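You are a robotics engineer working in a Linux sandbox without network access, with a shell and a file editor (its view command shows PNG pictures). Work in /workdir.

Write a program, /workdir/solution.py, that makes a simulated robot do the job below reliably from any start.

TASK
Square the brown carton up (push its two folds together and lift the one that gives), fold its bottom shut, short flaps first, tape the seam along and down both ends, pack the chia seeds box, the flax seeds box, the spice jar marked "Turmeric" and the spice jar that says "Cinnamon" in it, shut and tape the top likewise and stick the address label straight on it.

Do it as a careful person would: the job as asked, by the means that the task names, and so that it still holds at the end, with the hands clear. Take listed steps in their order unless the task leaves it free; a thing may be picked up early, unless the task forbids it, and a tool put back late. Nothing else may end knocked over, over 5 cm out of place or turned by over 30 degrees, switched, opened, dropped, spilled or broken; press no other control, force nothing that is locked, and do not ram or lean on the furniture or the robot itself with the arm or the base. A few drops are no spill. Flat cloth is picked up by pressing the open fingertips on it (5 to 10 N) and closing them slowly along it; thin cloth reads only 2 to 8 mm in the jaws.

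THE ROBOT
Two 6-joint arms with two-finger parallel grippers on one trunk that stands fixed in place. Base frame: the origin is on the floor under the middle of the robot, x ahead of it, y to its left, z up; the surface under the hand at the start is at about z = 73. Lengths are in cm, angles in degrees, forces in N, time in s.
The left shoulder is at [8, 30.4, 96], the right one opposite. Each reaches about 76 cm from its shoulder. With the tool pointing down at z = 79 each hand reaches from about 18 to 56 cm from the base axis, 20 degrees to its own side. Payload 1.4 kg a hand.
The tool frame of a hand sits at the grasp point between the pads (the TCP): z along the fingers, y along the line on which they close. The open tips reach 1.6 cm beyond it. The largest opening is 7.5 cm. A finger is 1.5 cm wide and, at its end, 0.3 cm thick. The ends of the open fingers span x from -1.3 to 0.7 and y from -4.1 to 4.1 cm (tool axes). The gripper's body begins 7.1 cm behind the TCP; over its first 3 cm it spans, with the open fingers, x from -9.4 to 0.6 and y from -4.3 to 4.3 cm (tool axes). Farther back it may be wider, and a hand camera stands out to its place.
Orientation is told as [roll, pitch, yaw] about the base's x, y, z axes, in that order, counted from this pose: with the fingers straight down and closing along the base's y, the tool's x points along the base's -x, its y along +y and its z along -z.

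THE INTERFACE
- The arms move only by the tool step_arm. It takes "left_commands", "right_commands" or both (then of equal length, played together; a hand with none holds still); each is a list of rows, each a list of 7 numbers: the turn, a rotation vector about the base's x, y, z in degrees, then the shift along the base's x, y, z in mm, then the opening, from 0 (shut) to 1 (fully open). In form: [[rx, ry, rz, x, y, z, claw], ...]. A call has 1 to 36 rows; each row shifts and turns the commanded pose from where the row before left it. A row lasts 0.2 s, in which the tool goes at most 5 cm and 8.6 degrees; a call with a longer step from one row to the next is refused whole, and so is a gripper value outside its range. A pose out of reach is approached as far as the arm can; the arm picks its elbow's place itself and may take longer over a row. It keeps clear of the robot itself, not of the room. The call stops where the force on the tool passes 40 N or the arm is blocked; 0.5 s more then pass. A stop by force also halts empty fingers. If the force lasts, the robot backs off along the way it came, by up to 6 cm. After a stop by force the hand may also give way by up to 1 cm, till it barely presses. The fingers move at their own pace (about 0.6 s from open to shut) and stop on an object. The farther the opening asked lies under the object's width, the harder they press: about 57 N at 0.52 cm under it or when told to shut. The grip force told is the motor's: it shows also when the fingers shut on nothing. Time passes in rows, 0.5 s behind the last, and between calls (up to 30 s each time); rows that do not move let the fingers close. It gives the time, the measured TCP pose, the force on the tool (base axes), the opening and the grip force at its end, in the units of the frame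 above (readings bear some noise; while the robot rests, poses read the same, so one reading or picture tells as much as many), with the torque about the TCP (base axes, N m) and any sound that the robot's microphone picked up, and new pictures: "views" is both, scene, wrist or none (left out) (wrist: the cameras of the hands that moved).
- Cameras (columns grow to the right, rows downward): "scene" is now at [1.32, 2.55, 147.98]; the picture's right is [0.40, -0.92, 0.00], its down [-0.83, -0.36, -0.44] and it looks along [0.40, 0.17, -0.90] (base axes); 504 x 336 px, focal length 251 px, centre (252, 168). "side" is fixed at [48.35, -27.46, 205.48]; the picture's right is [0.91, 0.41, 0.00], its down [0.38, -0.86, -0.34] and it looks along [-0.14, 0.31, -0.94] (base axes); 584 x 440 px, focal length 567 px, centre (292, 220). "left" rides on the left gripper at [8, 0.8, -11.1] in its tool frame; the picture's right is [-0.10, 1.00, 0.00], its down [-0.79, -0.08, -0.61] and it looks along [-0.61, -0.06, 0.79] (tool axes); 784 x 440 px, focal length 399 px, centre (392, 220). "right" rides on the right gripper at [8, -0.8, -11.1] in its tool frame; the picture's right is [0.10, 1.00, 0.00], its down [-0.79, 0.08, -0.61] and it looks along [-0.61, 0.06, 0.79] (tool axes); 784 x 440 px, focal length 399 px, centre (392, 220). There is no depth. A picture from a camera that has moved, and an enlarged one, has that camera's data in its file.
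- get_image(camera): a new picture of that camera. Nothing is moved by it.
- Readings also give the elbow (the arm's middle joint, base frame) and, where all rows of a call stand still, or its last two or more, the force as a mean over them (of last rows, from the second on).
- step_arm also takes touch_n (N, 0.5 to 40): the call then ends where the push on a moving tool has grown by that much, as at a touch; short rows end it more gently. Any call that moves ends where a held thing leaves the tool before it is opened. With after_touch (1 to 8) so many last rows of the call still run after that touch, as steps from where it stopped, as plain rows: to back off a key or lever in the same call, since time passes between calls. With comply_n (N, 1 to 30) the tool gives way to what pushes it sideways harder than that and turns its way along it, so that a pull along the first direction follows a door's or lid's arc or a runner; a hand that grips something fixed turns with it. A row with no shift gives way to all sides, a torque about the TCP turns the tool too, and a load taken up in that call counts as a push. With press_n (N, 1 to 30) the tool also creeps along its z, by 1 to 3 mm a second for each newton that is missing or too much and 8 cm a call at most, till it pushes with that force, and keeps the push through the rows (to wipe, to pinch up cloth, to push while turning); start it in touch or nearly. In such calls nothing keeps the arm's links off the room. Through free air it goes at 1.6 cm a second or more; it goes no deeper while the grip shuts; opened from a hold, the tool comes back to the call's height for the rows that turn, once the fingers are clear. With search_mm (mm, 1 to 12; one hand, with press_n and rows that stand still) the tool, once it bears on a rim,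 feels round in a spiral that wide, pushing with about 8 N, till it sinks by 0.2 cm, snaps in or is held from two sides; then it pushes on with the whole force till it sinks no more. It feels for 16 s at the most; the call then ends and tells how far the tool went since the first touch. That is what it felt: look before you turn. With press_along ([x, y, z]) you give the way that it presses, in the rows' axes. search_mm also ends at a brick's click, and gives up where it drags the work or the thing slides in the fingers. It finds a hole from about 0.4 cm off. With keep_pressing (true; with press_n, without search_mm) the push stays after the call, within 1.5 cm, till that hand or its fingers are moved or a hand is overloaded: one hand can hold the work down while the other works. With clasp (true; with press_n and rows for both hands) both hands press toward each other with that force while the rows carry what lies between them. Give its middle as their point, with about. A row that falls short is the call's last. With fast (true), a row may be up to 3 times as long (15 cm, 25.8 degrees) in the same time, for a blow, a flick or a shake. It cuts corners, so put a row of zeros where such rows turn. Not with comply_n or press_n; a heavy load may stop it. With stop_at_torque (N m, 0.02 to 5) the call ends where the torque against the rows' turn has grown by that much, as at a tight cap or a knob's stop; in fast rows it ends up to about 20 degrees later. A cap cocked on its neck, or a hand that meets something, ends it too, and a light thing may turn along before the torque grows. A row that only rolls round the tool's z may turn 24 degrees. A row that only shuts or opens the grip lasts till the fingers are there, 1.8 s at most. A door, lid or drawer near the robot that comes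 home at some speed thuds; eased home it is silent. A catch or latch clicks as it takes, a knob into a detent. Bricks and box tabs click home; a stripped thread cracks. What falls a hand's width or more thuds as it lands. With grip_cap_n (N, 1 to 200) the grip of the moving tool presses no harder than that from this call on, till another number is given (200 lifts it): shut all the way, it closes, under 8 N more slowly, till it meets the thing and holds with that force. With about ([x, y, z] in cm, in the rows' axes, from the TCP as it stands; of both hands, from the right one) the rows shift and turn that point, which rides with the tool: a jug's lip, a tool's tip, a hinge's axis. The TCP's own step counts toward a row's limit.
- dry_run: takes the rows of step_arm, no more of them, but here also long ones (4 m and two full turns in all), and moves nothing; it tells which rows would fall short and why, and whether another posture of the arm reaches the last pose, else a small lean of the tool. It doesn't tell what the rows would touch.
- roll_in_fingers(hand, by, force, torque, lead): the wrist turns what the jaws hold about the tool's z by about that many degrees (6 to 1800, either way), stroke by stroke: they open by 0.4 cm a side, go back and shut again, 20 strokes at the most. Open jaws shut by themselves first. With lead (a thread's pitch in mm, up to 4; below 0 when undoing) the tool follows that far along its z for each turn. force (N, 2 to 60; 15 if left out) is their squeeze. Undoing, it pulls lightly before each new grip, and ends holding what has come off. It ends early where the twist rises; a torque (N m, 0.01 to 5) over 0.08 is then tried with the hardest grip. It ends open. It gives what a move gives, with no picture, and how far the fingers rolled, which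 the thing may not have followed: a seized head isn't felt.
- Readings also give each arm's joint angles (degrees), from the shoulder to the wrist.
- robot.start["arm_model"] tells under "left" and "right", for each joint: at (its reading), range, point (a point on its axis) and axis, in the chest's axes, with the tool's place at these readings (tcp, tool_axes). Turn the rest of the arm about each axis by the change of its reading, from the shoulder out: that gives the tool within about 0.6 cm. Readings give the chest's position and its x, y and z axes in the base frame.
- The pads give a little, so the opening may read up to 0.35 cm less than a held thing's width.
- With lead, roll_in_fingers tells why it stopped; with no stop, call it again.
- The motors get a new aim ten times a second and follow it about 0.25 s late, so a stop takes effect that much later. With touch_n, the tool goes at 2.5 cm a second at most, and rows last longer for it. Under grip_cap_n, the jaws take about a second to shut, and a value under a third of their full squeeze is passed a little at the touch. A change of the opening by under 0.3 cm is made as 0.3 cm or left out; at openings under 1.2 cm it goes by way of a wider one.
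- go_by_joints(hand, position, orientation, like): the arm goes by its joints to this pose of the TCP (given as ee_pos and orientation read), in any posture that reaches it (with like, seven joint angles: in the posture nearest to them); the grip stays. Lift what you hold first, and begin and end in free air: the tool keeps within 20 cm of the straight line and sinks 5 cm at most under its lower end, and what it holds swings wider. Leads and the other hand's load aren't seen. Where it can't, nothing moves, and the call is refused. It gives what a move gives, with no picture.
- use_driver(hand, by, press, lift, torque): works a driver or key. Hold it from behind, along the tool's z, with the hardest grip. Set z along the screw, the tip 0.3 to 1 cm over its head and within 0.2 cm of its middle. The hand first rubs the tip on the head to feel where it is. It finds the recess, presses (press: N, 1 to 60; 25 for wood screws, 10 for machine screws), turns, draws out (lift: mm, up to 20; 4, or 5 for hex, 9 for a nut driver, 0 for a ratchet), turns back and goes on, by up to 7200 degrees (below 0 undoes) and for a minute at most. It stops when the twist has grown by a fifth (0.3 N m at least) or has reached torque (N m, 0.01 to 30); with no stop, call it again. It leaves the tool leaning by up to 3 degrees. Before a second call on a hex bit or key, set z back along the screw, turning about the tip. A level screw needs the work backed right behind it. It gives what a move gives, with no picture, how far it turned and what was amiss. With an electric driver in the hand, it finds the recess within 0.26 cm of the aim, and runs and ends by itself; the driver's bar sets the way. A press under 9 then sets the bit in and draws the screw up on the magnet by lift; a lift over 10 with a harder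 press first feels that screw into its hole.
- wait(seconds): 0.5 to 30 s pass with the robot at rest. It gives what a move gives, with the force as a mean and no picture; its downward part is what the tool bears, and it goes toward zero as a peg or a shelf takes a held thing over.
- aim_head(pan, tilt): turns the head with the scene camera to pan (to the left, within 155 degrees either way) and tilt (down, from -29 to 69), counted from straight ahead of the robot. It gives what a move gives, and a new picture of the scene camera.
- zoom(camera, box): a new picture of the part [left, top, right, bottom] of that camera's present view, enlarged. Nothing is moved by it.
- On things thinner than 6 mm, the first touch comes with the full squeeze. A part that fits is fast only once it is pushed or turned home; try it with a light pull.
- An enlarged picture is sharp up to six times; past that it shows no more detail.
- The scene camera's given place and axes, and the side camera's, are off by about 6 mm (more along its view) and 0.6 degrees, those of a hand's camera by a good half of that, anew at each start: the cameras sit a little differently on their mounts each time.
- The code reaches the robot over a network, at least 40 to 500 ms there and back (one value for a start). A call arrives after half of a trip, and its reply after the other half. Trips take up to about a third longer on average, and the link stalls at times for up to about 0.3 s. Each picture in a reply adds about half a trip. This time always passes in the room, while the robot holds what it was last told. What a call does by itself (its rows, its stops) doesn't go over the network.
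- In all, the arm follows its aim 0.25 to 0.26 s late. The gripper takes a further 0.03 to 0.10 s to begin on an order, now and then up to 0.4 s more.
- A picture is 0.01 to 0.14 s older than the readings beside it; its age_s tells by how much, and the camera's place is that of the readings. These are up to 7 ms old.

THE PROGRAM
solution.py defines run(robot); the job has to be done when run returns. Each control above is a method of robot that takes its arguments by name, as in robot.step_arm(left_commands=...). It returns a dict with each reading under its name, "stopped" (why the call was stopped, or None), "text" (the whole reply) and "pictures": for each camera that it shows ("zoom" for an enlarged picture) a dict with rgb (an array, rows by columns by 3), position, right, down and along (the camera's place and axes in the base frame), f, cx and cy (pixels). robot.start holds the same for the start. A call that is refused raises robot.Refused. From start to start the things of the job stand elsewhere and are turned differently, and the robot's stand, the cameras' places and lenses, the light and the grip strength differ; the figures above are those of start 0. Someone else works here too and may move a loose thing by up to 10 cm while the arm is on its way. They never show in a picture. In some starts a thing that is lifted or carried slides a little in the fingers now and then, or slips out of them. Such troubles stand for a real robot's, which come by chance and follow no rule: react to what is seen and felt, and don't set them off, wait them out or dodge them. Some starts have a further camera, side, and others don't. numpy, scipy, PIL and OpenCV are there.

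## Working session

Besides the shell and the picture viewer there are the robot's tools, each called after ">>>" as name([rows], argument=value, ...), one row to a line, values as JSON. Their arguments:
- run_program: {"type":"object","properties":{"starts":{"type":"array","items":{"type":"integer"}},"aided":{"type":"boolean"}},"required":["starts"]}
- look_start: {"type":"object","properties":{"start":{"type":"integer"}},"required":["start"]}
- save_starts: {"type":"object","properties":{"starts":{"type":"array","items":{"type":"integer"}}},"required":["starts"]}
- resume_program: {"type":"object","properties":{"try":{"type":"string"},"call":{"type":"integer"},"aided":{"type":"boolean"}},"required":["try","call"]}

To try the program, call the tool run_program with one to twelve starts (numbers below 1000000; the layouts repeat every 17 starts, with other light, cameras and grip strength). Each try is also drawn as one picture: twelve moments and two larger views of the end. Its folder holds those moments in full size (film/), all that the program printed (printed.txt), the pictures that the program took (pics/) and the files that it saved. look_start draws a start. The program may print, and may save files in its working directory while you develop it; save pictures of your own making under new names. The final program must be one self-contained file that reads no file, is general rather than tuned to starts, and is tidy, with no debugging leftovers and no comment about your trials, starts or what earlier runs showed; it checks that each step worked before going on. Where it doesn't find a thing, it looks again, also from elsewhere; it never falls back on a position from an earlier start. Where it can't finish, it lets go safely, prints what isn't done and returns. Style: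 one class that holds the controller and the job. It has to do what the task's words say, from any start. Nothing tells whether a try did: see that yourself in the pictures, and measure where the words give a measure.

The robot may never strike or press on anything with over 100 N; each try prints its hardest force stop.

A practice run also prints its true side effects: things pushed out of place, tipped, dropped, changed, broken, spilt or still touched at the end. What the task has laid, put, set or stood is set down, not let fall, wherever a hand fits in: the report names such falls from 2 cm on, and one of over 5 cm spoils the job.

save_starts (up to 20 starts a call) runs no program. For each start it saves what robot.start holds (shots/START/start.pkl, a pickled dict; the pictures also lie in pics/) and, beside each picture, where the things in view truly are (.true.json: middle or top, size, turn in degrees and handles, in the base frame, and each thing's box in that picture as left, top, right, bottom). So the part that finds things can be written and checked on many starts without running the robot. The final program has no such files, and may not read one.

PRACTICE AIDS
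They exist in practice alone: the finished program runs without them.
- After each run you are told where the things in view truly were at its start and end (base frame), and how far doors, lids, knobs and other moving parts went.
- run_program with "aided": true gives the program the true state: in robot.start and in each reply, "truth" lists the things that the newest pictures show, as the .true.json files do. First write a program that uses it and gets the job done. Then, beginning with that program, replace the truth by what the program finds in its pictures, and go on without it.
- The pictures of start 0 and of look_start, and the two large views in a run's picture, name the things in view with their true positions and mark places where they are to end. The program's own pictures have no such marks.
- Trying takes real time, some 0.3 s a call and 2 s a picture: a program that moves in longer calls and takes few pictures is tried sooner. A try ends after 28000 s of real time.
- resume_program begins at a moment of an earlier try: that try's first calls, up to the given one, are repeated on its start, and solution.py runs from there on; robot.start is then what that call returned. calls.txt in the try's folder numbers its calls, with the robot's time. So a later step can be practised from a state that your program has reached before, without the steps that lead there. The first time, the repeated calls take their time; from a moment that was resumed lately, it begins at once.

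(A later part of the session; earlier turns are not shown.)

View /workdir/view/a.png

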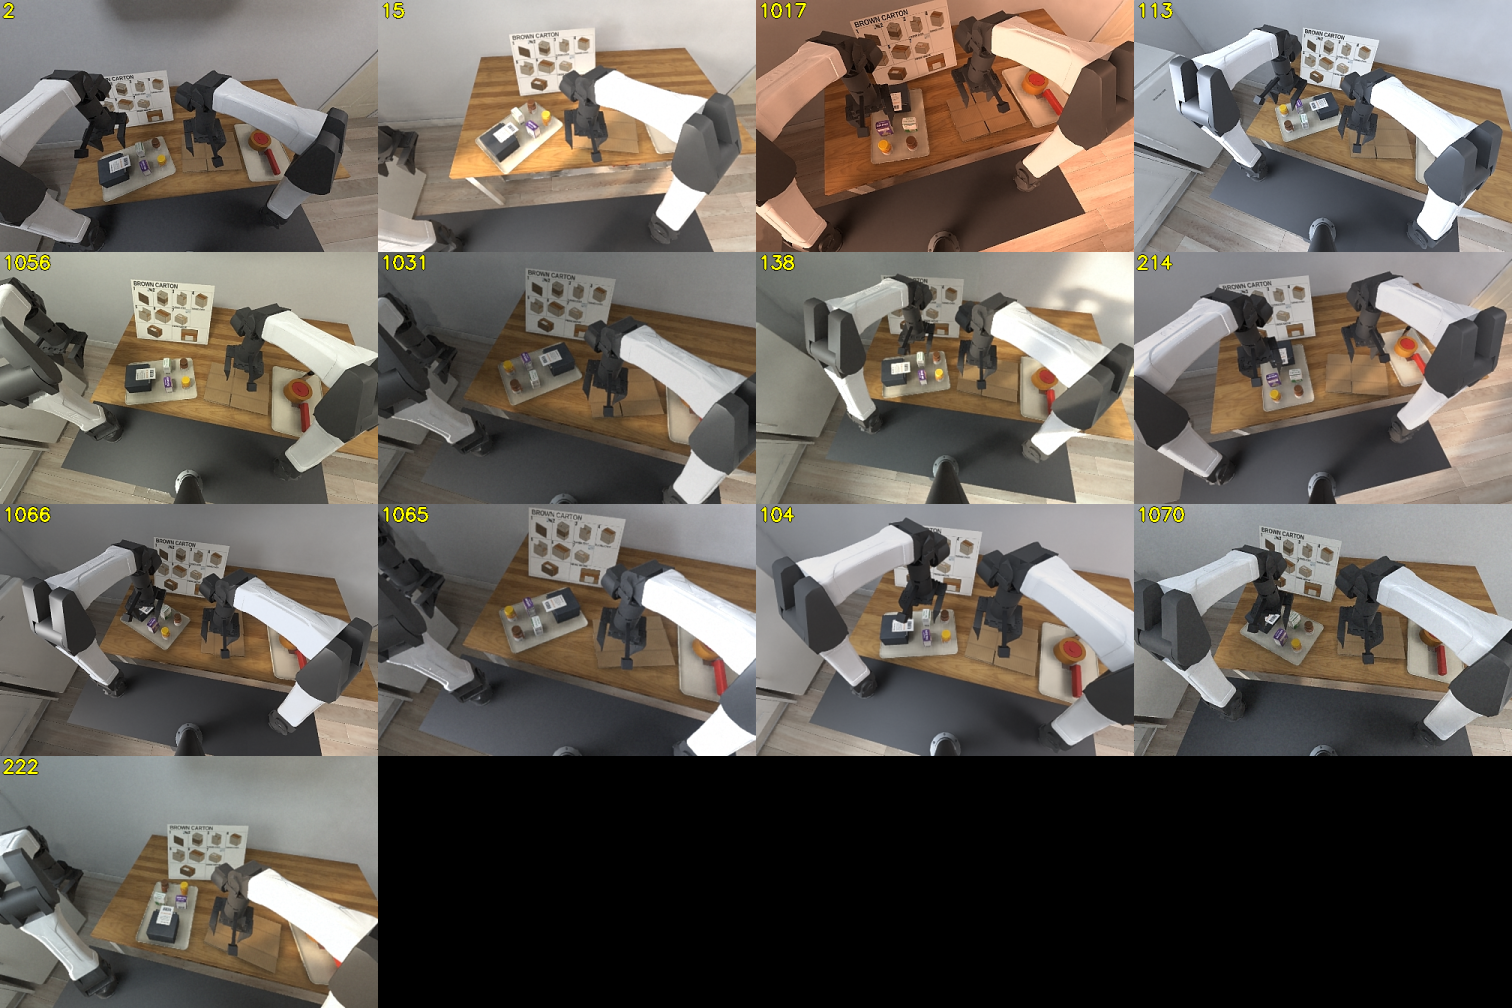

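```bash
cd /workdir && diff -r src_131 src; ./build dev/allm.py && python3 tools/mock3.py dev/allm.py 0 3 2>&1 | tail -15
```

```text
diff -r src_131/f_survey.py src/f_survey.py
52c52
<         orange = (self.paleness(top_view(picture, points)) < -.6).astype(np.float32)
---
>         orange = np.interp(self.paleness(top_view(picture, points)), (-1, -.4), (1, 0)).astype(np.float32)
167c167,170
<         """The picture with what else stands in it, its tape, and each pixel's likeness: 1 for card or tape, -1 for table."""
---
>         """The picture with what else stands in it, its tape, and each pixel's likeness: 1 for card or tape, -1 for table.
> 
>         Card is paler than the wood or, where warm sunlight gives it the wood's hue, much lighter.
>         """
170,171c173,178
<         likeness = np.interp(self.paleness(image), (-.8, -.55, -.4, .08, .2, .62, .8), (1, 0, -1, -1, 1, 1, -.1))
<         likeness *= np.interp(image[..., 0] - np.median(image[..., 0]), (-1, -.5), (0, 1))
---
>         lightness, paleness = image[..., 0], self.paleness(image)
>         wooden = abs(paleness) < abs(paleness).min() + .1
>         sunlit = np.maximum(lightness - np.median(lightness[wooden]) - .1, 0) * (abs(paleness) < .3)
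>         hue = np.maximum(paleness, np.minimum(paleness + .8 * sunlit, .4))
>         likeness = np.interp(hue, (-.8, -.55, -.4, .07, .18, .62, .8), (1, 0, -1, -1, 1, 1, -.1))
>         likeness *= np.interp(lightness - np.median(lightness), (-1, -.5), (0, 1))
175c182
<         tape = (self.paleness(image) < -.6) & (likeness > 0)
---
>         tape = (paleness < -.6) & (likeness > 0)
218a226
>         guesses = [states[0]] + [guess for _, guess in sorted(guesses, key=lambda guess: -guess[0])[:8]]
220,221c228
<                                 12 * (guess['upper'] < 85) * (not lying(guess)))
<                 for _, guess in sorted(guesses, key=lambda guess: -guess[0])[:8]]
---
>                                 12 * (guess['upper'] < 85) * (not lying(guess))) for guess in guesses]
224c231
<         if quality < .9:
---
>         if quality < .9 - max(self.whim - .12, 0):
The carton is packed, taped and labelled.
0 mock ok t=1219 cpu=18
The carton is packed, taped and labelled.
3 mock ok t=1497 cpu=25
```

```bash
cd /workdir && ./build dev/all.py && wc -l solution.py && cat dev/all.py && cat lg
```

```text
2879 solution.py
def run(robot):
    import sys
    out = sys.stdout; sys.stdout = open('log.txt', 'w', buffering=1)
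    b = Dev(robot)
    try: b.do_job(); b.park(); keep('end', b.look(carton_top(b.carton)[None, :3, 3], 5))
    except Exception: traceback.print_exc(file=sys.stdout)
    sys.stdout = out; L = open('log.txt').read().splitlines()
    print(*[l[:90] for l in dict.fromkeys(l for l in L if 'TROUBLE' in l)][:4], L[-1][:90], sep='\n')
#!/bin/bash
# lg run_start from_pattern lines : compact log
sed -n "/$2/,\$p" /workdir/runs/$1/log.txt | grep -v "^   roll\|^   confirm\|^   overlap\|^   check\|^   width\|^   down" | sed 's/; the commanded pose.*//; s/"left joints allow.*//; s/\.\]/]/g; s/\. / /g; s/  */ /g' | cut -c1-${4:-190} | head -${3:-30}
```

>>> run_program(starts=[213,222,1017,1021,113,1056,1031,138,1066,1065,1070,1052])

```text
start 213: the program ran to its end; ended at 1820 s after 645 calls; force stops 0; side effects: none; picture: runs/136_start213/film.png
truly, at the start (base frame, cm): brown carton middle [42.8, -20.7, 73.2], turned -42.0 degrees; chia seeds box middle [34.0, 11.9, 77.2], turned 4.0 degrees; brown carton inside top [40.0, -23.9, 79.8], turned -42.0 degrees; flax seeds box middle [44.7, 11.9, 77.2], turned -5.0 degrees; spice jar middle [34.3, 3.4, 77.0], turned 10.0 degrees; spice jar middle [44.8, 3.4, 77.0], turned -8.0 degrees; address label middle [39.2, 22.0, 81.0], turned 0.0 degrees; lid middle [34.3, 3.4, 79.9], turned 10.0 degrees; brown carton left wall middle [41.0, -19.0, 73.8], turned to 2.0 degrees (shut 90.0, open 0.0); brown carton left bottom flap middle [35.7, -24.8, 73.8], turned to 0.0 degrees (shut 90.0, open 0.0); lid middle [44.8, 3.4, 79.9], turned -8.0 degrees; brown carton left top flap middle [46.2, -13.3, 73.8], turned to 0.0 degrees (shut 90.0, open 0.0); brown carton front bottom flap middle [37.3, -26.7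, 73.2], turned to 0.0 degrees (shut 90.0, open 0.0); brown carton front top flap middle [48.3, -14.7, 73.2], turned to 0.0 degrees (shut 90.0, open 0.0); label feeder middle [39.2, 25.8, 77.2], turned 0.0 degrees; brown carton back wall middle [52.4, -29.5, 74.0], turned to 178.0 degrees (shut 90.0, open 0.0)
truly, at the end (base frame, cm): brown carton middle [51.0, -15.3, 78.0], turned -50.0 degrees; chia seeds box middle [49.7, -20.7, 77.4], turned 40.0 degrees; brown carton inside top [45.9, -19.6, 73.8], turned -50.0 degrees; flax seeds box middle [46.1, -15.7, 77.4], turned 40.0 degrees; spice jar middle [45.8, -24.1, 77.2], turned 17.0 degrees; spice jar middle [42.3, -20.4, 77.1], turned 51.0 degrees; address label middle [47.5, -17.2, 83.0], turned -139.0 degrees; red tape gun middle [42.8, -55.1, 76.4], turned 1.0 degrees; parcel fittings tray middle [43.2, -56.3, 73.4], turned -88.0 degrees; label feeder middle [39.2, 25.8, 77.2], turned 0.0 degrees; brown carton back wall middle [40.8, -23.9, 78.0], turned to 90.1 degrees (shut 90.0, open 0.0); brown carton back top flap middle [43.4, -21.8, 82.8], turned to 90.2 degrees (shut 90.0, open 0.0); lid middle [45.7, -24.0, 80.2], turned 17.0 degrees
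truly, parts that move: brown carton left wall turns from 90 (shut) to 0 (open) degrees: 2 at the start, 2 to 135 on the way, 89.9 at the end; brown carton left bottom flap turns from 90 (shut) to 0 (open) degrees: 0 at the start, 0 to 107.4 on the way, 89.6 at the end; brown carton left top flap turns from 90 (shut) to 0 (open) degrees: 0 at the start, -0.4 to 99.9 on the way, 89.9 at the end; brown carton front bottom flap turns from 90 (shut) to 0 (open) degrees: 0 at the start, -1.1 to 90.4 on the way, 90 at the end; brown carton front top flap turns from 90 (shut) to 0 (open) degrees: 0 at the start, -9.8 to 90.4 on the way, 90.2 at the end; brown carton back wall turns from 90 (shut) to 0 (open) degrees: 178 at the start, 45 to 178 on the way, 90.1 at the end; brown carton back bottom flap turns from 90 (shut) to 0 (open) degrees: 0 at the start, -12.8 to 90.4 on the way, 90 at the end; brown carton back top flap turns from 90 (shut) to 0 (open) degrees: 0 at the start, -1.1 to 90.4 on the way, 90.2 at the end
   TROUBLE the carton is no longer where it was
The carton is packed, taped and labelled.

start 222: the program ran to its end; ended at 1637 s after 618 calls; force stops 0; side effects: none; picture: runs/136_start222/film.png
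truly, at the start (base frame, cm): brown carton middle [40.9, -8.2, 73.2], turned -102.0 degrees; chia seeds box middle [47.4, 16.7, 77.2], turned 97.0 degrees; brown carton inside top [36.8, -7.4, 79.8], turned -102.0 degrees; flax seeds box middle [46.8, 27.3, 77.2], turned 88.0 degrees; spice jar middle [55.9, 17.3, 77.0], turned 103.0 degrees; spice jar middle [55.3, 27.8, 77.0], turned 85.0 degrees; address label middle [37.0, 21.3, 81.0], turned 93.0 degrees; brown carton left bottom flap middle [33.8, -4.2, 73.8], turned to 0.0 degrees (shut 90.0, open 0.0); brown carton front bottom flap middle [32.9, -6.6, 73.2], turned to 0.0 degrees (shut 90.0, open 0.0); brown carton left wall middle [41.4, -5.8, 73.8], turned to 2.0 degrees (shut 90.0, open 0.0); brown carton back bottom flap middle [30.3, -19.3, 74.0], turned to 0.0 degrees (shut 90.0, open 0.0); brown carton back wall middle [38.3, -20.9, 74.0], turned to 178.0 degrees (shut 90.0, open 0.0); brown carton left top flap middle [49.0, -7.3, 73.8], turned to 0.0 degrees (shut 90.0, open 0.0); label feeder middle [33.2, 21.1, 77.2], turned 93.0 degrees; brown carton front top flap middle [48.9, -9.8, 73.2], turned to 0.0 degrees (shut 90.0, open 0.0); brown carton back top flap middle [46.3, -22.6, 74.0], turned to 0.0 degrees (shut 90.0, open 0.0)
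truly, at the end (base frame, cm): brown carton middle [52.1, -14.2, 78.0], turned -48.0 degrees; chia seeds box middle [51.0, -19.6, 77.4], turned -139.0 degrees; brown carton inside top [47.1, -18.7, 73.8], turned -48.0 degrees; flax seeds box middle [46.7, -14.7, 77.4], turned -139.0 degrees; spice jar middle [46.6, -23.5, 77.2], turned 157.0 degrees; spice jar middle [42.5, -18.8, 77.2], turned -140.0 degrees; address label middle [49.7, -16.9, 83.0], turned 42.0 degrees; red tape gun middle [44.0, -49.2, 76.4], turned 10.0 degrees; parcel fittings tray middle [44.4, -49.3, 73.4], turned -79.0 degrees; label feeder middle [33.2, 21.1, 77.2], turned 93.0 degrees; brown carton back wall middle [42.1, -23.2, 78.0], turned to 90.6 degrees (shut 90.0, open 0.0)
truly, parts that move: brown carton left bottom flap turns from 90 (shut) to 0 (open) degrees: 0 at the start, 0 to 107.2 on the way, 89.6 at the end; brown carton front bottom flap turns from 90 (shut) to 0 (open) degrees: 0 at the start, -2.1 to 90.4 on the way, 90 at the end; brown carton left wall turns from 90 (shut) to 0 (open) degrees: 2 at the start, 2 to 91.7 on the way, 89.4 at the end; brown carton back bottom flap turns from 90 (shut) to 0 (open) degrees: 0 at the start, -11.4 to 90.4 on the way, 90 at the end; brown carton back wall turns from 90 (shut) to 0 (open) degrees: 178 at the start, 45 to 178 on the way, 90.6 at the end; brown carton left top flap turns from 90 (shut) to 0 (open) degrees: 0 at the start, 0 to 98.1 on the way, 89.9 at the end; brown carton front top flap turns from 90 (shut) to 0 (open) degrees: 0 at the start, -10.4 to 90.4 on the way, 90.2 at the end; brown carton back top flap turns from 90 (shut) to 0 (open) degrees: 0 at the start, -0.3 to 90.4 on the way, 90.2 at the end
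   TROUBLE the carton is no longer where it was
The carton is packed, taped and labelled.

start 1017: the program ran to its end; ended at 1603 s after 576 calls; force stops 0; side effects: none; picture: runs/136_start1017/film.png
truly, at the start (base frame, cm): brown carton middle [39.9, -26.1, 73.2], turned -88.0 degrees; chia seeds box middle [42.0, 12.3, 77.2], turned -93.0 degrees; brown carton inside top [35.7, -26.2, 79.9], turned -88.0 degrees; flax seeds box middle [40.7, 1.6, 77.2], turned -102.0 degrees; spice jar middle [33.5, 13.1, 77.0], turned -87.0 degrees; spice jar middle [32.2, 2.7, 77.0], turned -105.0 degrees; address label middle [51.4, 5.8, 81.0], turned -97.0 degrees; lid middle [33.5, 13.1, 79.9], turned -87.0 degrees; lid middle [32.2, 2.7, 79.9], turned -105.0 degrees; brown carton left bottom flap middle [32.1, -23.8, 73.8], turned to 0.0 degrees (shut 90.0, open 0.0); brown carton front bottom flap middle [31.8, -26.3, 73.2], turned to -0.0 degrees (shut 90.0, open 0.0); brown carton left wall middle [39.8, -23.6, 73.8], turned to 2.0 degrees (shut 90.0, open 0.0); parcel parts tray middle [45.3, 6.6, 73.4], turned -97.0 degrees; brown carton left top flap middle [47.6, -23.3, 73.8], turned to 0.0 degrees (shut 90.0, open 0.0); brown carton back bottom flap middle [32.2, -39.3, 74.0], turned to 0.0 degrees (shut 90.0, open 0.0); brown carton front top flap middle [48.1, -25.8, 73.2], turned to -0.0 degrees (shut 90.0, open 0.0)
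truly, at the end (base frame, cm): brown carton middle [51.7, -16.4, 78.0], turned -52.0 degrees; chia seeds box middle [50.4, -21.6, 77.4], turned -143.0 degrees; brown carton inside top [46.4, -20.5, 73.8], turned -52.0 degrees; flax seeds box middle [46.2, -16.6, 77.4], turned 38.0 degrees; spice jar middle [46.1, -25.8, 77.2], turned -18.0 degrees; spice jar middle [41.7, -20.1, 77.2], turned -109.0 degrees; address label middle [48.2, -18.2, 83.0], turned -142.0 degrees; red tape gun middle [42.4, -61.6, 76.4], turned 1.0 degrees; parcel fittings tray middle [43.2, -61.9, 73.4], turned -89.0 degrees; brown carton back wall middle [41.2, -24.7, 78.0], turned to 90.4 degrees (shut 90.0, open 0.0); brown carton back top flap middle [43.8, -22.7, 82.8], turned to 90.2 degrees (shut 90.0, open 0.0); lid middle [46.0, -25.8, 80.2], turned -18.0 degrees
truly, parts that move: brown carton left bottom flap turns from 90 (shut) to 0 (open) degrees: 0 at the start, -0.1 to 111.9 on the way, 89.6 at the end; brown carton front bottom flap turns from 90 (shut) to 0 (open) degrees: -0 at the start, -1.8 to 90.4 on the way, 90 at the end; brown carton left wall turns from 90 (shut) to 0 (open) degrees: 2 at the start, 2 to 135 on the way, 89.6 at the end; brown carton left top flap turns from 90 (shut) to 0 (open) degrees: 0 at the start, 0 to 100 on the way, 89.9 at the end; brown carton back bottom flap turns from 90 (shut) to 0 (open) degrees: 0 at the start, -13.4 to 90.4 on the way, 90 at the end; brown carton front top flap turns from 90 (shut) to 0 (open) degrees: -0 at the start, -14.6 to 90.4 on the way, 90.2 at the end; brown carton back wall turns from 90 (shut) to 0 (open) degrees: 178 at the start, 45 to 178 on the way, 90.4 at the end; brown carton back top flap turns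 from 90 (shut) to 0 (open) degrees: 0 at the start, -1 to 90.4 on the way, 90.2 at the end
The carton is packed, taped and labelled.

start 1021: the program ran to its end; ended at 1752 s after 557 calls; force stops 0; side effects: none; picture: runs/136_start1021/film.png
truly, at the start (base frame, cm): brown carton middle [40.9, -8.2, 73.2], turned -102.0 degrees; chia seeds box middle [47.4, 16.6, 77.2], turned 97.0 degrees; brown carton inside top [36.8, -7.4, 79.8], turned -102.0 degrees; flax seeds box middle [46.8, 27.3, 77.2], turned 88.0 degrees; spice jar middle [55.9, 17.3, 77.0], turned 103.0 degrees; spice jar middle [55.3, 27.8, 77.0], turned 85.0 degrees; address label middle [37.0, 21.3, 81.0], turned 93.0 degrees; label feeder middle [33.2, 21.0, 77.2], turned 93.0 degrees; parcel parts tray middle [43.1, 21.6, 73.4], turned 93.0 degrees; brown carton left bottom flap middle [33.8, -4.2, 73.8], turned to 0.0 degrees (shut 90.0, open 0.0); brown carton front bottom flap middle [32.9, -6.6, 73.2], turned to 0.0 degrees (shut 90.0, open 0.0); brown carton back bottom flap middle [30.3, -19.3, 74.0], turned to 0.0 degrees (shut 90.0, open 0.0); lid middle [55.3, 27.8, 79.9], turned 85.0 degrees; lid middle [55.9, 17.3, 79.9], turned 103.0 degrees; brown carton left wall middle [41.4, -5.8, 73.8], turned to 2.0 degrees (shut 90.0, open 0.0); brown carton back wall middle [38.3, -21.0, 74.0], turned to 178.0 degrees (shut 90.0, open 0.0)
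truly, at the end (base frame, cm): brown carton middle [52.0, -14.5, 78.0], turned -48.0 degrees; chia seeds box middle [51.1, -19.8, 77.4], turned -139.0 degrees; brown carton inside top [47.1, -18.9, 73.8], turned -48.0 degrees; flax seeds box middle [46.9, -14.7, 77.4], turned -138.0 degrees; spice jar middle [46.7, -24.0, 77.2], turned 145.0 degrees; spice jar middle [43.0, -18.7, 77.2], turned -139.0 degrees; address label middle [49.3, -17.3, 83.0], turned 42.0 degrees; red tape gun middle [43.7, -49.2, 76.4], turned 11.0 degrees; parcel fittings tray middle [44.3, -49.3, 73.4], turned -79.0 degrees; label feeder middle [33.2, 21.1, 77.2], turned 93.0 degrees; brown carton back wall middle [42.1, -23.4, 78.0], turned to 90.6 degrees (shut 90.0, open 0.0)
truly, parts that move: brown carton left bottom flap turns from 90 (shut) to 0 (open) degrees: 0 at the start, -0.3 to 109.5 on the way, 89.6 at the end; brown carton front bottom flap turns from 90 (shut) to 0 (open) degrees: 0 at the start, -1.5 to 90.4 on the way, 90 at the end; brown carton back bottom flap turns from 90 (shut) to 0 (open) degrees: 0 at the start, -12.8 to 90.4 on the way, 90 at the end; brown carton left wall turns from 90 (shut) to 0 (open) degrees: 2 at the start, 2 to 91.7 on the way, 89.4 at the end; brown carton back wall turns from 90 (shut) to 0 (open) degrees: 178 at the start, 45 to 178 on the way, 90.6 at the end; brown carton left top flap turns from 90 (shut) to 0 (open) degrees: 0 at the start, 0 to 99.9 on the way, 89.8 at the end; brown carton front top flap turns from 90 (shut) to 0 (open) degrees: 0 at the start, -10.3 to 90.4 on the way, 90.2 at the end; brown carton back top flap turns from 90 (shut) to 0 (open) degrees: 0 at the start, -0.4 to 90.4 on the way, 90.2 at the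 end
The carton is packed, taped and labelled.

start 113: the program ran to its end; ended at 1801 s after 601 calls; force stops 0; side effects: none; picture: runs/136_start113/film.png
truly, at the start (base frame, cm): brown carton middle [41.4, -8.6, 73.2], turned -72.0 degrees; chia seeds box middle [46.1, 31.5, 77.2], turned -137.0 degrees; brown carton inside top [37.3, -9.9, 79.8], turned -72.0 degrees; flax seeds box middle [37.8, 24.7, 77.2], turned -146.0 degrees; spice jar middle [40.6, 37.9, 77.0], turned -131.0 degrees; spice jar middle [32.4, 31.3, 77.0], turned -149.0 degrees; address label middle [48.4, 20.3, 81.0], turned -141.0 degrees; lid middle [32.4, 31.3, 79.9], turned -149.0 degrees; lid middle [40.6, 37.9, 79.9], turned -131.0 degrees; brown carton left bottom flap middle [33.2, -8.5, 73.8], turned to 0.0 degrees (shut 90.0, open 0.0); brown carton front bottom flap middle [33.6, -11.1, 73.2], turned to 0.0 degrees (shut 90.0, open 0.0); brown carton left wall middle [40.6, -6.2, 73.8], turned to 2.0 degrees (shut 90.0, open 0.0); parcel parts tray middle [44.6, 25.1, 73.4], turned -141.0 degrees; brown carton left top flap middle [48.0, -3.9, 73.8], turned to 0.0 degrees (shut 90.0, open 0.0); label feeder middle [50.8, 17.4, 77.2], turned -141.0 degrees; brown carton front top flap middle [49.1, -6.1, 73.2], turned to 0.0 degrees (shut 90.0, open 0.0)
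truly, at the end (base frame, cm): brown carton middle [52.0, -14.7, 78.0], turned -48.0 degrees; chia seeds box middle [51.3, -20.5, 77.4], turned -138.0 degrees; brown carton inside top [47.0, -19.2, 73.8], turned -48.0 degrees; flax seeds box middle [46.7, -15.5, 77.4], turned -139.0 degrees; spice jar middle [47.1, -24.0, 77.2], turned -104.0 degrees; spice jar middle [42.4, -18.9, 77.2], turned -107.0 degrees; address label middle [48.9, -16.9, 83.0], turned -138.0 degrees; red tape gun middle [44.3, -46.0, 76.4], turned 2.0 degrees; parcel fittings tray middle [44.4, -46.3, 73.4], turned -88.0 degrees; brown carton back wall middle [42.0, -23.7, 78.0], turned to 90.3 degrees (shut 90.0, open 0.0); brown carton back top flap middle [44.5, -21.5, 82.8], turned to 90.2 degrees (shut 90.0, open 0.0)
truly, parts that move: brown carton left bottom flap turns from 90 (shut) to 0 (open) degrees: 0 at the start, 0 to 108 on the way, 89.6 at the end; brown carton front bottom flap turns from 90 (shut) to 0 (open) degrees: 0 at the start, 0 to 90.4 on the way, 90 at the end; brown carton left wall turns from 90 (shut) to 0 (open) degrees: 2 at the start, 2 to 135 on the way, 89.7 at the end; brown carton left top flap turns from 90 (shut) to 0 (open) degrees: 0 at the start, 0 to 100.2 on the way, 89.9 at the end; brown carton front top flap turns from 90 (shut) to 0 (open) degrees: 0 at the start, -9.5 to 90.4 on the way, 90.2 at the end; brown carton back bottom flap turns from 90 (shut) to 0 (open) degrees: 0 at the start, -12.7 to 90.4 on the way, 90 at the end; brown carton back wall turns from 90 (shut) to 0 (open) degrees: 178 at the start, 45 to 178 on the way, 90.3 at the end; brown carton back top flap turns from 90 (shut) to 0 (open) degrees: 0 at the start, -0.3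 to 90.4 on the way, 90.2 at the end
   TROUBLE did not get hold of the chia seeds box
The carton is packed, taped and labelled.

start 1056: the program ran to its end; ended at 1655 s after 597 calls; force stops 1, the hardest at 43 N; side effects: none; picture: runs/136_start1056/film.png
truly, at the start (base frame, cm): brown carton middle [40.4, -9.9, 73.2], turned -94.0 degrees; chia seeds box middle [32.5, 17.2, 77.2], turned 21.0 degrees; brown carton inside top [36.2, -9.7, 79.8], turned -94.0 degrees; flax seeds box middle [42.7, 20.4, 77.2], turned 12.0 degrees; spice jar middle [35.2, 9.1, 77.0], turned 27.0 degrees; spice jar middle [45.2, 12.2, 77.0], turned 9.0 degrees; address label middle [34.5, 28.4, 81.0], turned 17.0 degrees; brown carton left bottom flap middle [32.8, -6.9, 73.8], turned to 0.0 degrees (shut 90.0, open 0.0); brown carton front bottom flap middle [32.2, -9.4, 73.2], turned to 0.0 degrees (shut 90.0, open 0.0); brown carton left wall middle [40.5, -7.4, 73.8], turned to 2.0 degrees (shut 90.0, open 0.0); brown carton back bottom flap middle [31.4, -22.4, 74.0], turned to 0.0 degrees (shut 90.0, open 0.0); brown carton back wall middle [39.5, -22.9, 74.0], turned to 178.0 degrees (shut 90.0, open 0.0); lid middle [35.2, 9.1, 79.9], turned 27.0 degrees; brown carton left top flap middle [48.3, -7.9, 73.8], turned to 0.0 degrees (shut 90.0, open 0.0); brown carton front top flap middle [48.5, -10.5, 73.2], turned to 0.0 degrees (shut 90.0, open 0.0); label feeder middle [33.3, 32.0, 77.2], turned 17.0 degrees
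truly, at the end (base frame, cm): brown carton middle [52.1, -14.1, 78.0], turned -49.0 degrees; chia seeds box middle [50.9, -19.3, 77.4], turned -139.0 degrees; flax seeds box middle [46.7, -14.7, 77.4], turned 40.0 degrees; spice jar middle [46.7, -23.3, 77.2], turned 22.0 degrees; spice jar middle [42.5, -18.2, 77.2], turned 68.0 degrees; address label middle [48.7, -16.3, 83.0], turned -138.0 degrees; red tape gun middle [38.0, -45.4, 76.4], turned -3.0 degrees; parcel fittings tray middle [37.9, -45.6, 73.4], turned -93.0 degrees; label feeder middle [33.3, 32.0, 77.2], turned 17.0 degrees; brown carton back wall middle [42.0, -22.9, 78.0], turned to 90.3 degrees (shut 90.0, open 0.0); parcel parts tray middle [36.3, 22.6, 73.4], turned 17.0 degrees; brown carton back top flap middle [44.5, -20.7, 82.8], turned to 90.2 degrees (shut 90.0, open 0.0)
truly, parts that move: brown carton left bottom flap turns from 90 (shut) to 0 (open) degrees: 0 at the start, -1 to 108.8 on the way, 89.6 at the end; brown carton front bottom flap turns from 90 (shut) to 0 (open) degrees: 0 at the start, -4.2 to 90.4 on the way, 90 at the end; brown carton left wall turns from 90 (shut) to 0 (open) degrees: 2 at the start, 2 to 89.7 on the way, 89.7 at the end; brown carton back bottom flap turns from 90 (shut) to 0 (open) degrees: 0 at the start, -12.4 to 90.4 on the way, 90 at the end; brown carton back wall turns from 90 (shut) to 0 (open) degrees: 178 at the start, 49 to 178 on the way, 90.3 at the end; brown carton left top flap turns from 90 (shut) to 0 (open) degrees: 0 at the start, 0 to 100.1 on the way, 89.9 at the end; brown carton front top flap turns from 90 (shut) to 0 (open) degrees: 0 at the start, -12.3 to 90.4 on the way, 90.2 at the end; brown carton back top flap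 turns from 90 (shut) to 0 (open) degrees: 0 at the start, 0 to 90.4 on the way, 90.2 at the end
   TROUBLE an arm was stopped: stopped in row 11 (right hand): the force on the tool passe
The carton is packed, taped and labelled.

start 1031: the program ran to its end; ended at 1714 s after 598 calls; force stops 0; side effects: none; picture: runs/136_start1031/film.png
truly, at the start (base frame, cm): brown carton middle [41.4, -8.6, 73.2], turned -72.0 degrees; chia seeds box middle [46.1, 31.5, 77.2], turned -137.0 degrees; brown carton inside top [37.4, -9.9, 79.8], turned -72.0 degrees; flax seeds box middle [37.8, 24.7, 77.2], turned -146.0 degrees; spice jar middle [40.5, 37.9, 77.0], turned -131.0 degrees; spice jar middle [32.4, 31.3, 77.0], turned -149.0 degrees; address label middle [48.4, 20.4, 81.0], turned -141.0 degrees; brown carton left bottom flap middle [33.2, -8.5, 73.8], turned to 0.0 degrees (shut 90.0, open 0.0); brown carton front bottom flap middle [33.6, -11.0, 73.2], turned to 0.0 degrees (shut 90.0, open 0.0); brown carton left wall middle [40.6, -6.2, 73.8], turned to 2.0 degrees (shut 90.0, open 0.0); lid middle [32.4, 31.3, 79.9], turned -149.0 degrees; lid middle [40.5, 37.9, 79.9], turned -131.0 degrees; brown carton left top flap middle [48.0, -3.8, 73.8], turned to 0.0 degrees (shut 90.0, open 0.0); brown carton back bottom flap middle [37.5, -23.4, 74.0], turned to 0.0 degrees (shut 90.0, open 0.0); brown carton front top flap middle [49.1, -6.1, 73.2], turned to 0.0 degrees (shut 90.0, open 0.0); brown carton back wall middle [45.3, -21.0, 74.0], turned to 178.0 degrees (shut 90.0, open 0.0)
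truly, at the end (base frame, cm): brown carton middle [52.7, -14.4, 78.0], turned -49.0 degrees; chia seeds box middle [51.8, -19.9, 77.4], turned -139.0 degrees; brown carton inside top [47.6, -18.8, 73.8], turned -49.0 degrees; flax seeds box middle [47.3, -14.8, 77.4], turned -139.0 degrees; spice jar middle [47.4, -24.0, 77.2], turned -105.0 degrees; spice jar middle [43.1, -18.6, 77.2], turned -120.0 degrees; address label middle [49.7, -16.5, 83.0], turned -139.0 degrees; red tape gun middle [44.5, -46.6, 76.4], turned 2.0 degrees; parcel fittings tray middle [44.4, -46.3, 73.4], turned -88.0 degrees; brown carton back wall middle [42.6, -23.3, 78.0], turned to 90.6 degrees (shut 90.0, open 0.0)
truly, parts that move: brown carton left bottom flap turns from 90 (shut) to 0 (open) degrees: 0 at the start, 0 to 109.7 on the way, 89.6 at the end; brown carton front bottom flap turns from 90 (shut) to 0 (open) degrees: 0 at the start, -0.2 to 90.4 on the way, 90 at the end; brown carton left wall turns from 90 (shut) to 0 (open) degrees: 2 at the start, 2 to 135 on the way, 89.4 at the end; brown carton left top flap turns from 90 (shut) to 0 (open) degrees: 0 at the start, 0 to 99.9 on the way, 89.9 at the end; brown carton back bottom flap turns from 90 (shut) to 0 (open) degrees: 0 at the start, -12.9 to 90.4 on the way, 90 at the end; brown carton front top flap turns from 90 (shut) to 0 (open) degrees: 0 at the start, -10 to 90.4 on the way, 90.2 at the end; brown carton back wall turns from 90 (shut) to 0 (open) degrees: 178 at the start, 45 to 178 on the way, 90.6 at the end; brown carton back top flap turns from 90 (shut) to 0 (open) degrees: 0 at the start, 0 to 90.4 on the way, 90.2 at the end
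The carton is packed, taped and labelled.

start 138: the program ran to its end; ended at 1671 s after 593 calls; force stops 0; side effects: none; picture: runs/136_start138/film.png
truly, at the start (base frame, cm): brown carton middle [40.4, -10.0, 73.2], turned -94.0 degrees; chia seeds box middle [32.5, 17.2, 77.2], turned 21.0 degrees; brown carton inside top [36.2, -9.7, 79.8], turned -94.0 degrees; flax seeds box middle [42.7, 20.3, 77.2], turned 12.0 degrees; spice jar middle [35.2, 9.1, 77.0], turned 27.0 degrees; spice jar middle [45.2, 12.2, 77.0], turned 9.0 degrees; address label middle [34.5, 28.4, 81.0], turned 17.0 degrees; lid middle [35.2, 9.1, 79.9], turned 27.0 degrees; lid middle [45.2, 12.2, 79.9], turned 9.0 degrees; parcel parts tray middle [36.3, 22.5, 73.4], turned 17.0 degrees; label feeder middle [33.4, 32.0, 77.2], turned 17.0 degrees; brown carton left bottom flap middle [32.8, -6.9, 73.8], turned to 0.0 degrees (shut 90.0, open 0.0); brown carton front bottom flap middle [32.2, -9.4, 73.2], turned to 0.0 degrees (shut 90.0, open 0.0); brown carton left wall middle [40.5, -7.4, 73.8], turned to 2.0 degrees (shut 90.0, open 0.0); brown carton back bottom flap middle [31.4, -22.4, 74.0], turned to 0.0 degrees (shut 90.0, open 0.0); brown carton back wall middle [39.5, -22.9, 74.0], turned to 178.0 degrees (shut 90.0, open 0.0)
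truly, at the end (base frame, cm): brown carton middle [52.0, -14.0, 78.0], turned -49.0 degrees; chia seeds box middle [50.9, -19.3, 77.4], turned -139.0 degrees; brown carton inside top [47.0, -18.3, 73.8], turned -49.0 degrees; flax seeds box middle [46.6, -14.5, 77.4], turned 41.0 degrees; spice jar middle [46.5, -22.9, 77.2], turned 23.0 degrees; spice jar middle [42.8, -18.1, 77.2], turned 78.0 degrees; address label middle [48.6, -15.8, 83.0], turned -137.0 degrees; red tape gun middle [38.0, -45.6, 76.4], turned -3.0 degrees; parcel fittings tray middle [37.9, -45.6, 73.4], turned -93.0 degrees; label feeder middle [33.4, 32.0, 77.2], turned 17.0 degrees; brown carton back wall middle [42.0, -22.8, 78.0], turned to 90.4 degrees (shut 90.0, open 0.0); brown carton back top flap middle [44.5, -20.6, 82.8], turned to 90.2 degrees (shut 90.0, open 0.0)
truly, parts that move: brown carton left bottom flap turns from 90 (shut) to 0 (open) degrees: 0 at the start, 0 to 109.6 on the way, 89.6 at the end; brown carton front bottom flap turns from 90 (shut) to 0 (open) degrees: 0 at the start, -1.7 to 90.4 on the way, 90 at the end; brown carton left wall turns from 90 (shut) to 0 (open) degrees: 2 at the start, 2 to 90.7 on the way, 89.6 at the end; brown carton back bottom flap turns from 90 (shut) to 0 (open) degrees: 0 at the start, -12.5 to 90.4 on the way, 90 at the end; brown carton back wall turns from 90 (shut) to 0 (open) degrees: 178 at the start, 45.7 to 178 on the way, 90.4 at the end; brown carton left top flap turns from 90 (shut) to 0 (open) degrees: 0 at the start, 0 to 99.9 on the way, 89.9 at the end; brown carton front top flap turns from 90 (shut) to 0 (open) degrees: 0 at the start, -12.1 to 90.4 on the way, 90.2 at the end; brown carton back top flap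 turns from 90 (shut) to 0 (open) degrees: 0 at the start, -0.6 to 90.4 on the way, 90.2 at the end
The carton is packed, taped and labelled.

start 1066: the program ran to its end; ended at 1562 s after 577 calls; force stops 0; side effects: none; picture: runs/136_start1066/film.png
truly, at the start (base frame, cm): brown carton middle [40.8, -10.3, 73.2], turned 5.0 degrees; chia seeds box middle [40.4, 27.9, 77.2], turned -20.0 degrees; brown carton inside top [41.2, -14.5, 79.8], turned 5.0 degrees; flax seeds box middle [50.2, 23.5, 77.2], turned -29.0 degrees; spice jar middle [37.2, 20.0, 77.0], turned -14.0 degrees; spice jar middle [46.8, 15.8, 77.0], turned -32.0 degrees; address label middle [49.3, 35.0, 81.0], turned -24.0 degrees; lid middle [37.2, 20.0, 79.9], turned -14.0 degrees; lid middle [46.8, 15.8, 79.9], turned -32.0 degrees; brown carton left top flap middle [37.7, -2.8, 73.8], turned to 0.0 degrees (shut 90.0, open 0.0); brown carton left wall middle [38.3, -10.5, 73.8], turned to 2.0 degrees (shut 90.0, open 0.0); brown carton front top flap middle [40.1, -2.2, 73.2], turned to 0.0 degrees (shut 90.0, open 0.0); brown carton left bottom flap middle [39.0, -18.3, 73.8], turned to 0.0 degrees (shut 90.0, open 0.0); parcel parts tray middle [46.8, 29.4, 73.4], turned -24.0 degrees; brown carton front bottom flap middle [41.5, -18.4, 73.2], turned to 0.0 degrees (shut 90.0, open 0.0); label feeder middle [50.8, 38.5, 77.2], turned -24.0 degrees
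truly, at the end (base frame, cm): brown carton middle [52.2, -14.0, 78.0], turned -48.0 degrees; chia seeds box middle [51.5, -19.3, 77.4], turned 43.0 degrees; brown carton inside top [47.2, -18.4, 73.8], turned -48.0 degrees; flax seeds box middle [46.9, -14.5, 77.4], turned 41.0 degrees; spice jar middle [47.0, -23.4, 77.2], turned 43.0 degrees; spice jar middle [42.7, -18.4, 77.2], turned 13.0 degrees; address label middle [49.0, -16.1, 83.0], turned -138.0 degrees; red tape gun middle [43.1, -47.3, 76.4], turned 4.0 degrees; parcel fittings tray middle [43.1, -47.3, 73.4], turned -87.0 degrees; label feeder middle [50.8, 38.4, 77.2], turned -24.0 degrees; brown carton back wall middle [42.3, -23.0, 78.0], turned to 90.4 degrees (shut 90.0, open 0.0)
truly, parts that move: brown carton left top flap turns from 90 (shut) to 0 (open) degrees: 0 at the start, 0 to 100 on the way, 89.9 at the end; brown carton left wall turns from 90 (shut) to 0 (open) degrees: 2 at the start, 2 to 135 on the way, 89.6 at the end; brown carton front top flap turns from 90 (shut) to 0 (open) degrees: 0 at the start, -10.6 to 90.4 on the way, 90.2 at the end; brown carton left bottom flap turns from 90 (shut) to 0 (open) degrees: 0 at the start, 0 to 108.9 on the way, 89.6 at the end; brown carton front bottom flap turns from 90 (shut) to 0 (open) degrees: 0 at the start, -1.5 to 90.4 on the way, 90 at the end; brown carton back top flap turns from 90 (shut) to 0 (open) degrees: 0 at the start, 0 to 90.4 on the way, 90.2 at the end; brown carton back wall turns from 90 (shut) to 0 (open) degrees: 178 at the start, 45 to 178 on the way, 90.4 at the end; brown carton back bottom flap turns from 90 (shut) to 0 (open) degrees: 0 at the start, -13.7 to 90.4 on the way, 90 at the end
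The carton is packed, taped and labelled.

start 1065: the program ran to its end; ended at 1531 s after 575 calls; force stops 0; side effects: none; picture: runs/136_start1065/film.png
truly, at the start (base frame, cm): brown carton middle [41.4, -8.6, 73.2], turned -72.0 degrees; chia seeds box middle [46.1, 31.5, 77.2], turned -137.0 degrees; brown carton inside top [37.4, -9.9, 79.8], turned -72.0 degrees; flax seeds box middle [37.8, 24.7, 77.2], turned -146.0 degrees; spice jar middle [40.5, 37.9, 77.0], turned -131.0 degrees; spice jar middle [32.4, 31.3, 77.0], turned -149.0 degrees; address label middle [48.4, 20.4, 81.0], turned -141.0 degrees; brown carton left bottom flap middle [33.2, -8.5, 73.8], turned to 0.0 degrees (shut 90.0, open 0.0); brown carton front bottom flap middle [33.6, -11.0, 73.2], turned to 0.0 degrees (shut 90.0, open 0.0); brown carton left wall middle [40.6, -6.2, 73.8], turned to 2.0 degrees (shut 90.0, open 0.0); brown carton back bottom flap middle [37.5, -23.4, 74.0], turned to 0.0 degrees (shut 90.0, open 0.0); brown carton left top flap middle [48.0, -3.8, 73.8], turned to 0.0 degrees (shut 90.0, open 0.0); brown carton front top flap middle [49.1, -6.1, 73.2], turned to 0.0 degrees (shut 90.0, open 0.0); lid middle [32.4, 31.3, 79.9], turned -149.0 degrees; brown carton back wall middle [45.3, -21.0, 74.0], turned to 178.0 degrees (shut 90.0, open 0.0); lid middle [40.5, 37.9, 79.9], turned -131.0 degrees
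truly, at the end (base frame, cm): brown carton middle [51.9, -14.6, 78.0], turned -48.0 degrees; chia seeds box middle [50.9, -19.9, 77.4], turned -137.0 degrees; brown carton inside top [46.9, -19.0, 73.8], turned -48.0 degrees; flax seeds box middle [46.4, -15.1, 77.4], turned -139.0 degrees; spice jar middle [46.3, -24.0, 77.2], turned -104.0 degrees; spice jar middle [42.5, -18.7, 77.2], turned -107.0 degrees; address label middle [48.9, -16.6, 83.0], turned -138.0 degrees; red tape gun middle [44.6, -46.4, 76.4], turned 2.0 degrees; parcel fittings tray middle [44.4, -46.3, 73.4], turned -88.0 degrees; brown carton back wall middle [42.0, -23.5, 78.0], turned to 90.5 degrees (shut 90.0, open 0.0); lid middle [46.3, -24.0, 80.2], turned -104.0 degrees; brown carton back top flap middle [44.5, -21.3, 82.8], turned to 90.2 degrees (shut 90.0, open 0.0)
truly, parts that move: brown carton left bottom flap turns from 90 (shut) to 0 (open) degrees: 0 at the start, 0 to 102.6 on the way, 89.6 at the end; brown carton front bottom flap turns from 90 (shut) to 0 (open) degrees: 0 at the start, -0.3 to 90.4 on the way, 90 at the end; brown carton left wall turns from 90 (shut) to 0 (open) degrees: 2 at the start, 2 to 135 on the way, 89.5 at the end; brown carton back bottom flap turns from 90 (shut) to 0 (open) degrees: 0 at the start, -13.4 to 90.4 on the way, 90 at the end; brown carton left top flap turns from 90 (shut) to 0 (open) degrees: 0 at the start, 0 to 99.9 on the way, 89.9 at the end; brown carton front top flap turns from 90 (shut) to 0 (open) degrees: 0 at the start, -8.8 to 90.4 on the way, 90.2 at the end; brown carton back wall turns from 90 (shut) to 0 (open) degrees: 178 at the start, 45 to 178 on the way, 90.5 at the end; brown carton back top flap turns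 from 90 (shut) to 0 (open) degrees: 0 at the start, -0.7 to 90.4 on the way, 90.2 at the end
The carton is packed, taped and labelled.

start 1070: the program ran to its end; ended at 1693 s after 566 calls; force stops 0; side effects: none; picture: runs/136_start1070/film.png
truly, at the start (base frame, cm): brown carton middle [45.8, -10.5, 73.2], turned -88.0 degrees; chia seeds box middle [38.1, 24.2, 77.2], turned -19.0 degrees; brown carton inside top [41.5, -10.6, 79.8], turned -88.0 degrees; flax seeds box middle [47.9, 20.0, 77.2], turned -28.0 degrees; spice jar middle [34.9, 16.4, 77.0], turned -13.0 degrees; spice jar middle [44.5, 12.2, 77.0], turned -31.0 degrees; address label middle [46.9, 31.4, 81.0], turned -23.0 degrees; lid middle [34.9, 16.4, 79.9], turned -13.0 degrees; lid middle [44.5, 12.2, 79.9], turned -31.0 degrees; parcel parts tray middle [44.5, 25.8, 73.4], turned -23.0 degrees; label feeder middle [48.4, 34.9, 77.2], turned -23.0 degrees; brown carton left bottom flap middle [37.9, -8.2, 73.8], turned to 0.0 degrees (shut 90.0, open 0.0); brown carton front bottom flap middle [37.6, -10.7, 73.2], turned to 0.0 degrees (shut 90.0, open 0.0); brown carton left wall middle [45.7, -7.9, 73.8], turned to 2.0 degrees (shut 90.0, open 0.0); brown carton back bottom flap middle [38.0, -23.7, 74.0], turned to 0.0 degrees (shut 90.0, open 0.0); brown carton back wall middle [46.2, -23.4, 74.0], turned to 178.0 degrees (shut 90.0, open 0.0)
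truly, at the end (base frame, cm): brown carton middle [52.6, -14.6, 78.0], turned -49.0 degrees; chia seeds box middle [51.6, -19.8, 77.4], turned 41.0 degrees; brown carton inside top [47.6, -18.9, 73.8], turned -49.0 degrees; flax seeds box middle [47.3, -14.7, 77.4], turned 41.0 degrees; spice jar middle [47.3, -23.8, 77.2], turned 58.0 degrees; spice jar middle [42.9, -18.4, 77.2], turned 39.0 degrees; address label middle [49.9, -16.6, 83.0], turned -140.0 degrees; red tape gun middle [44.4, -46.5, 76.4], turned -8.0 degrees; parcel fittings tray middle [44.3, -46.9, 73.4], turned -98.0 degrees; label feeder middle [48.4, 34.9, 77.2], turned -23.0 degrees; brown carton back wall middle [42.6, -23.3, 78.0], turned to 90.2 degrees (shut 90.0, open 0.0); brown carton back top flap middle [45.1, -21.2, 82.8], turned to 90.2 degrees (shut 90.0, open 0.0)
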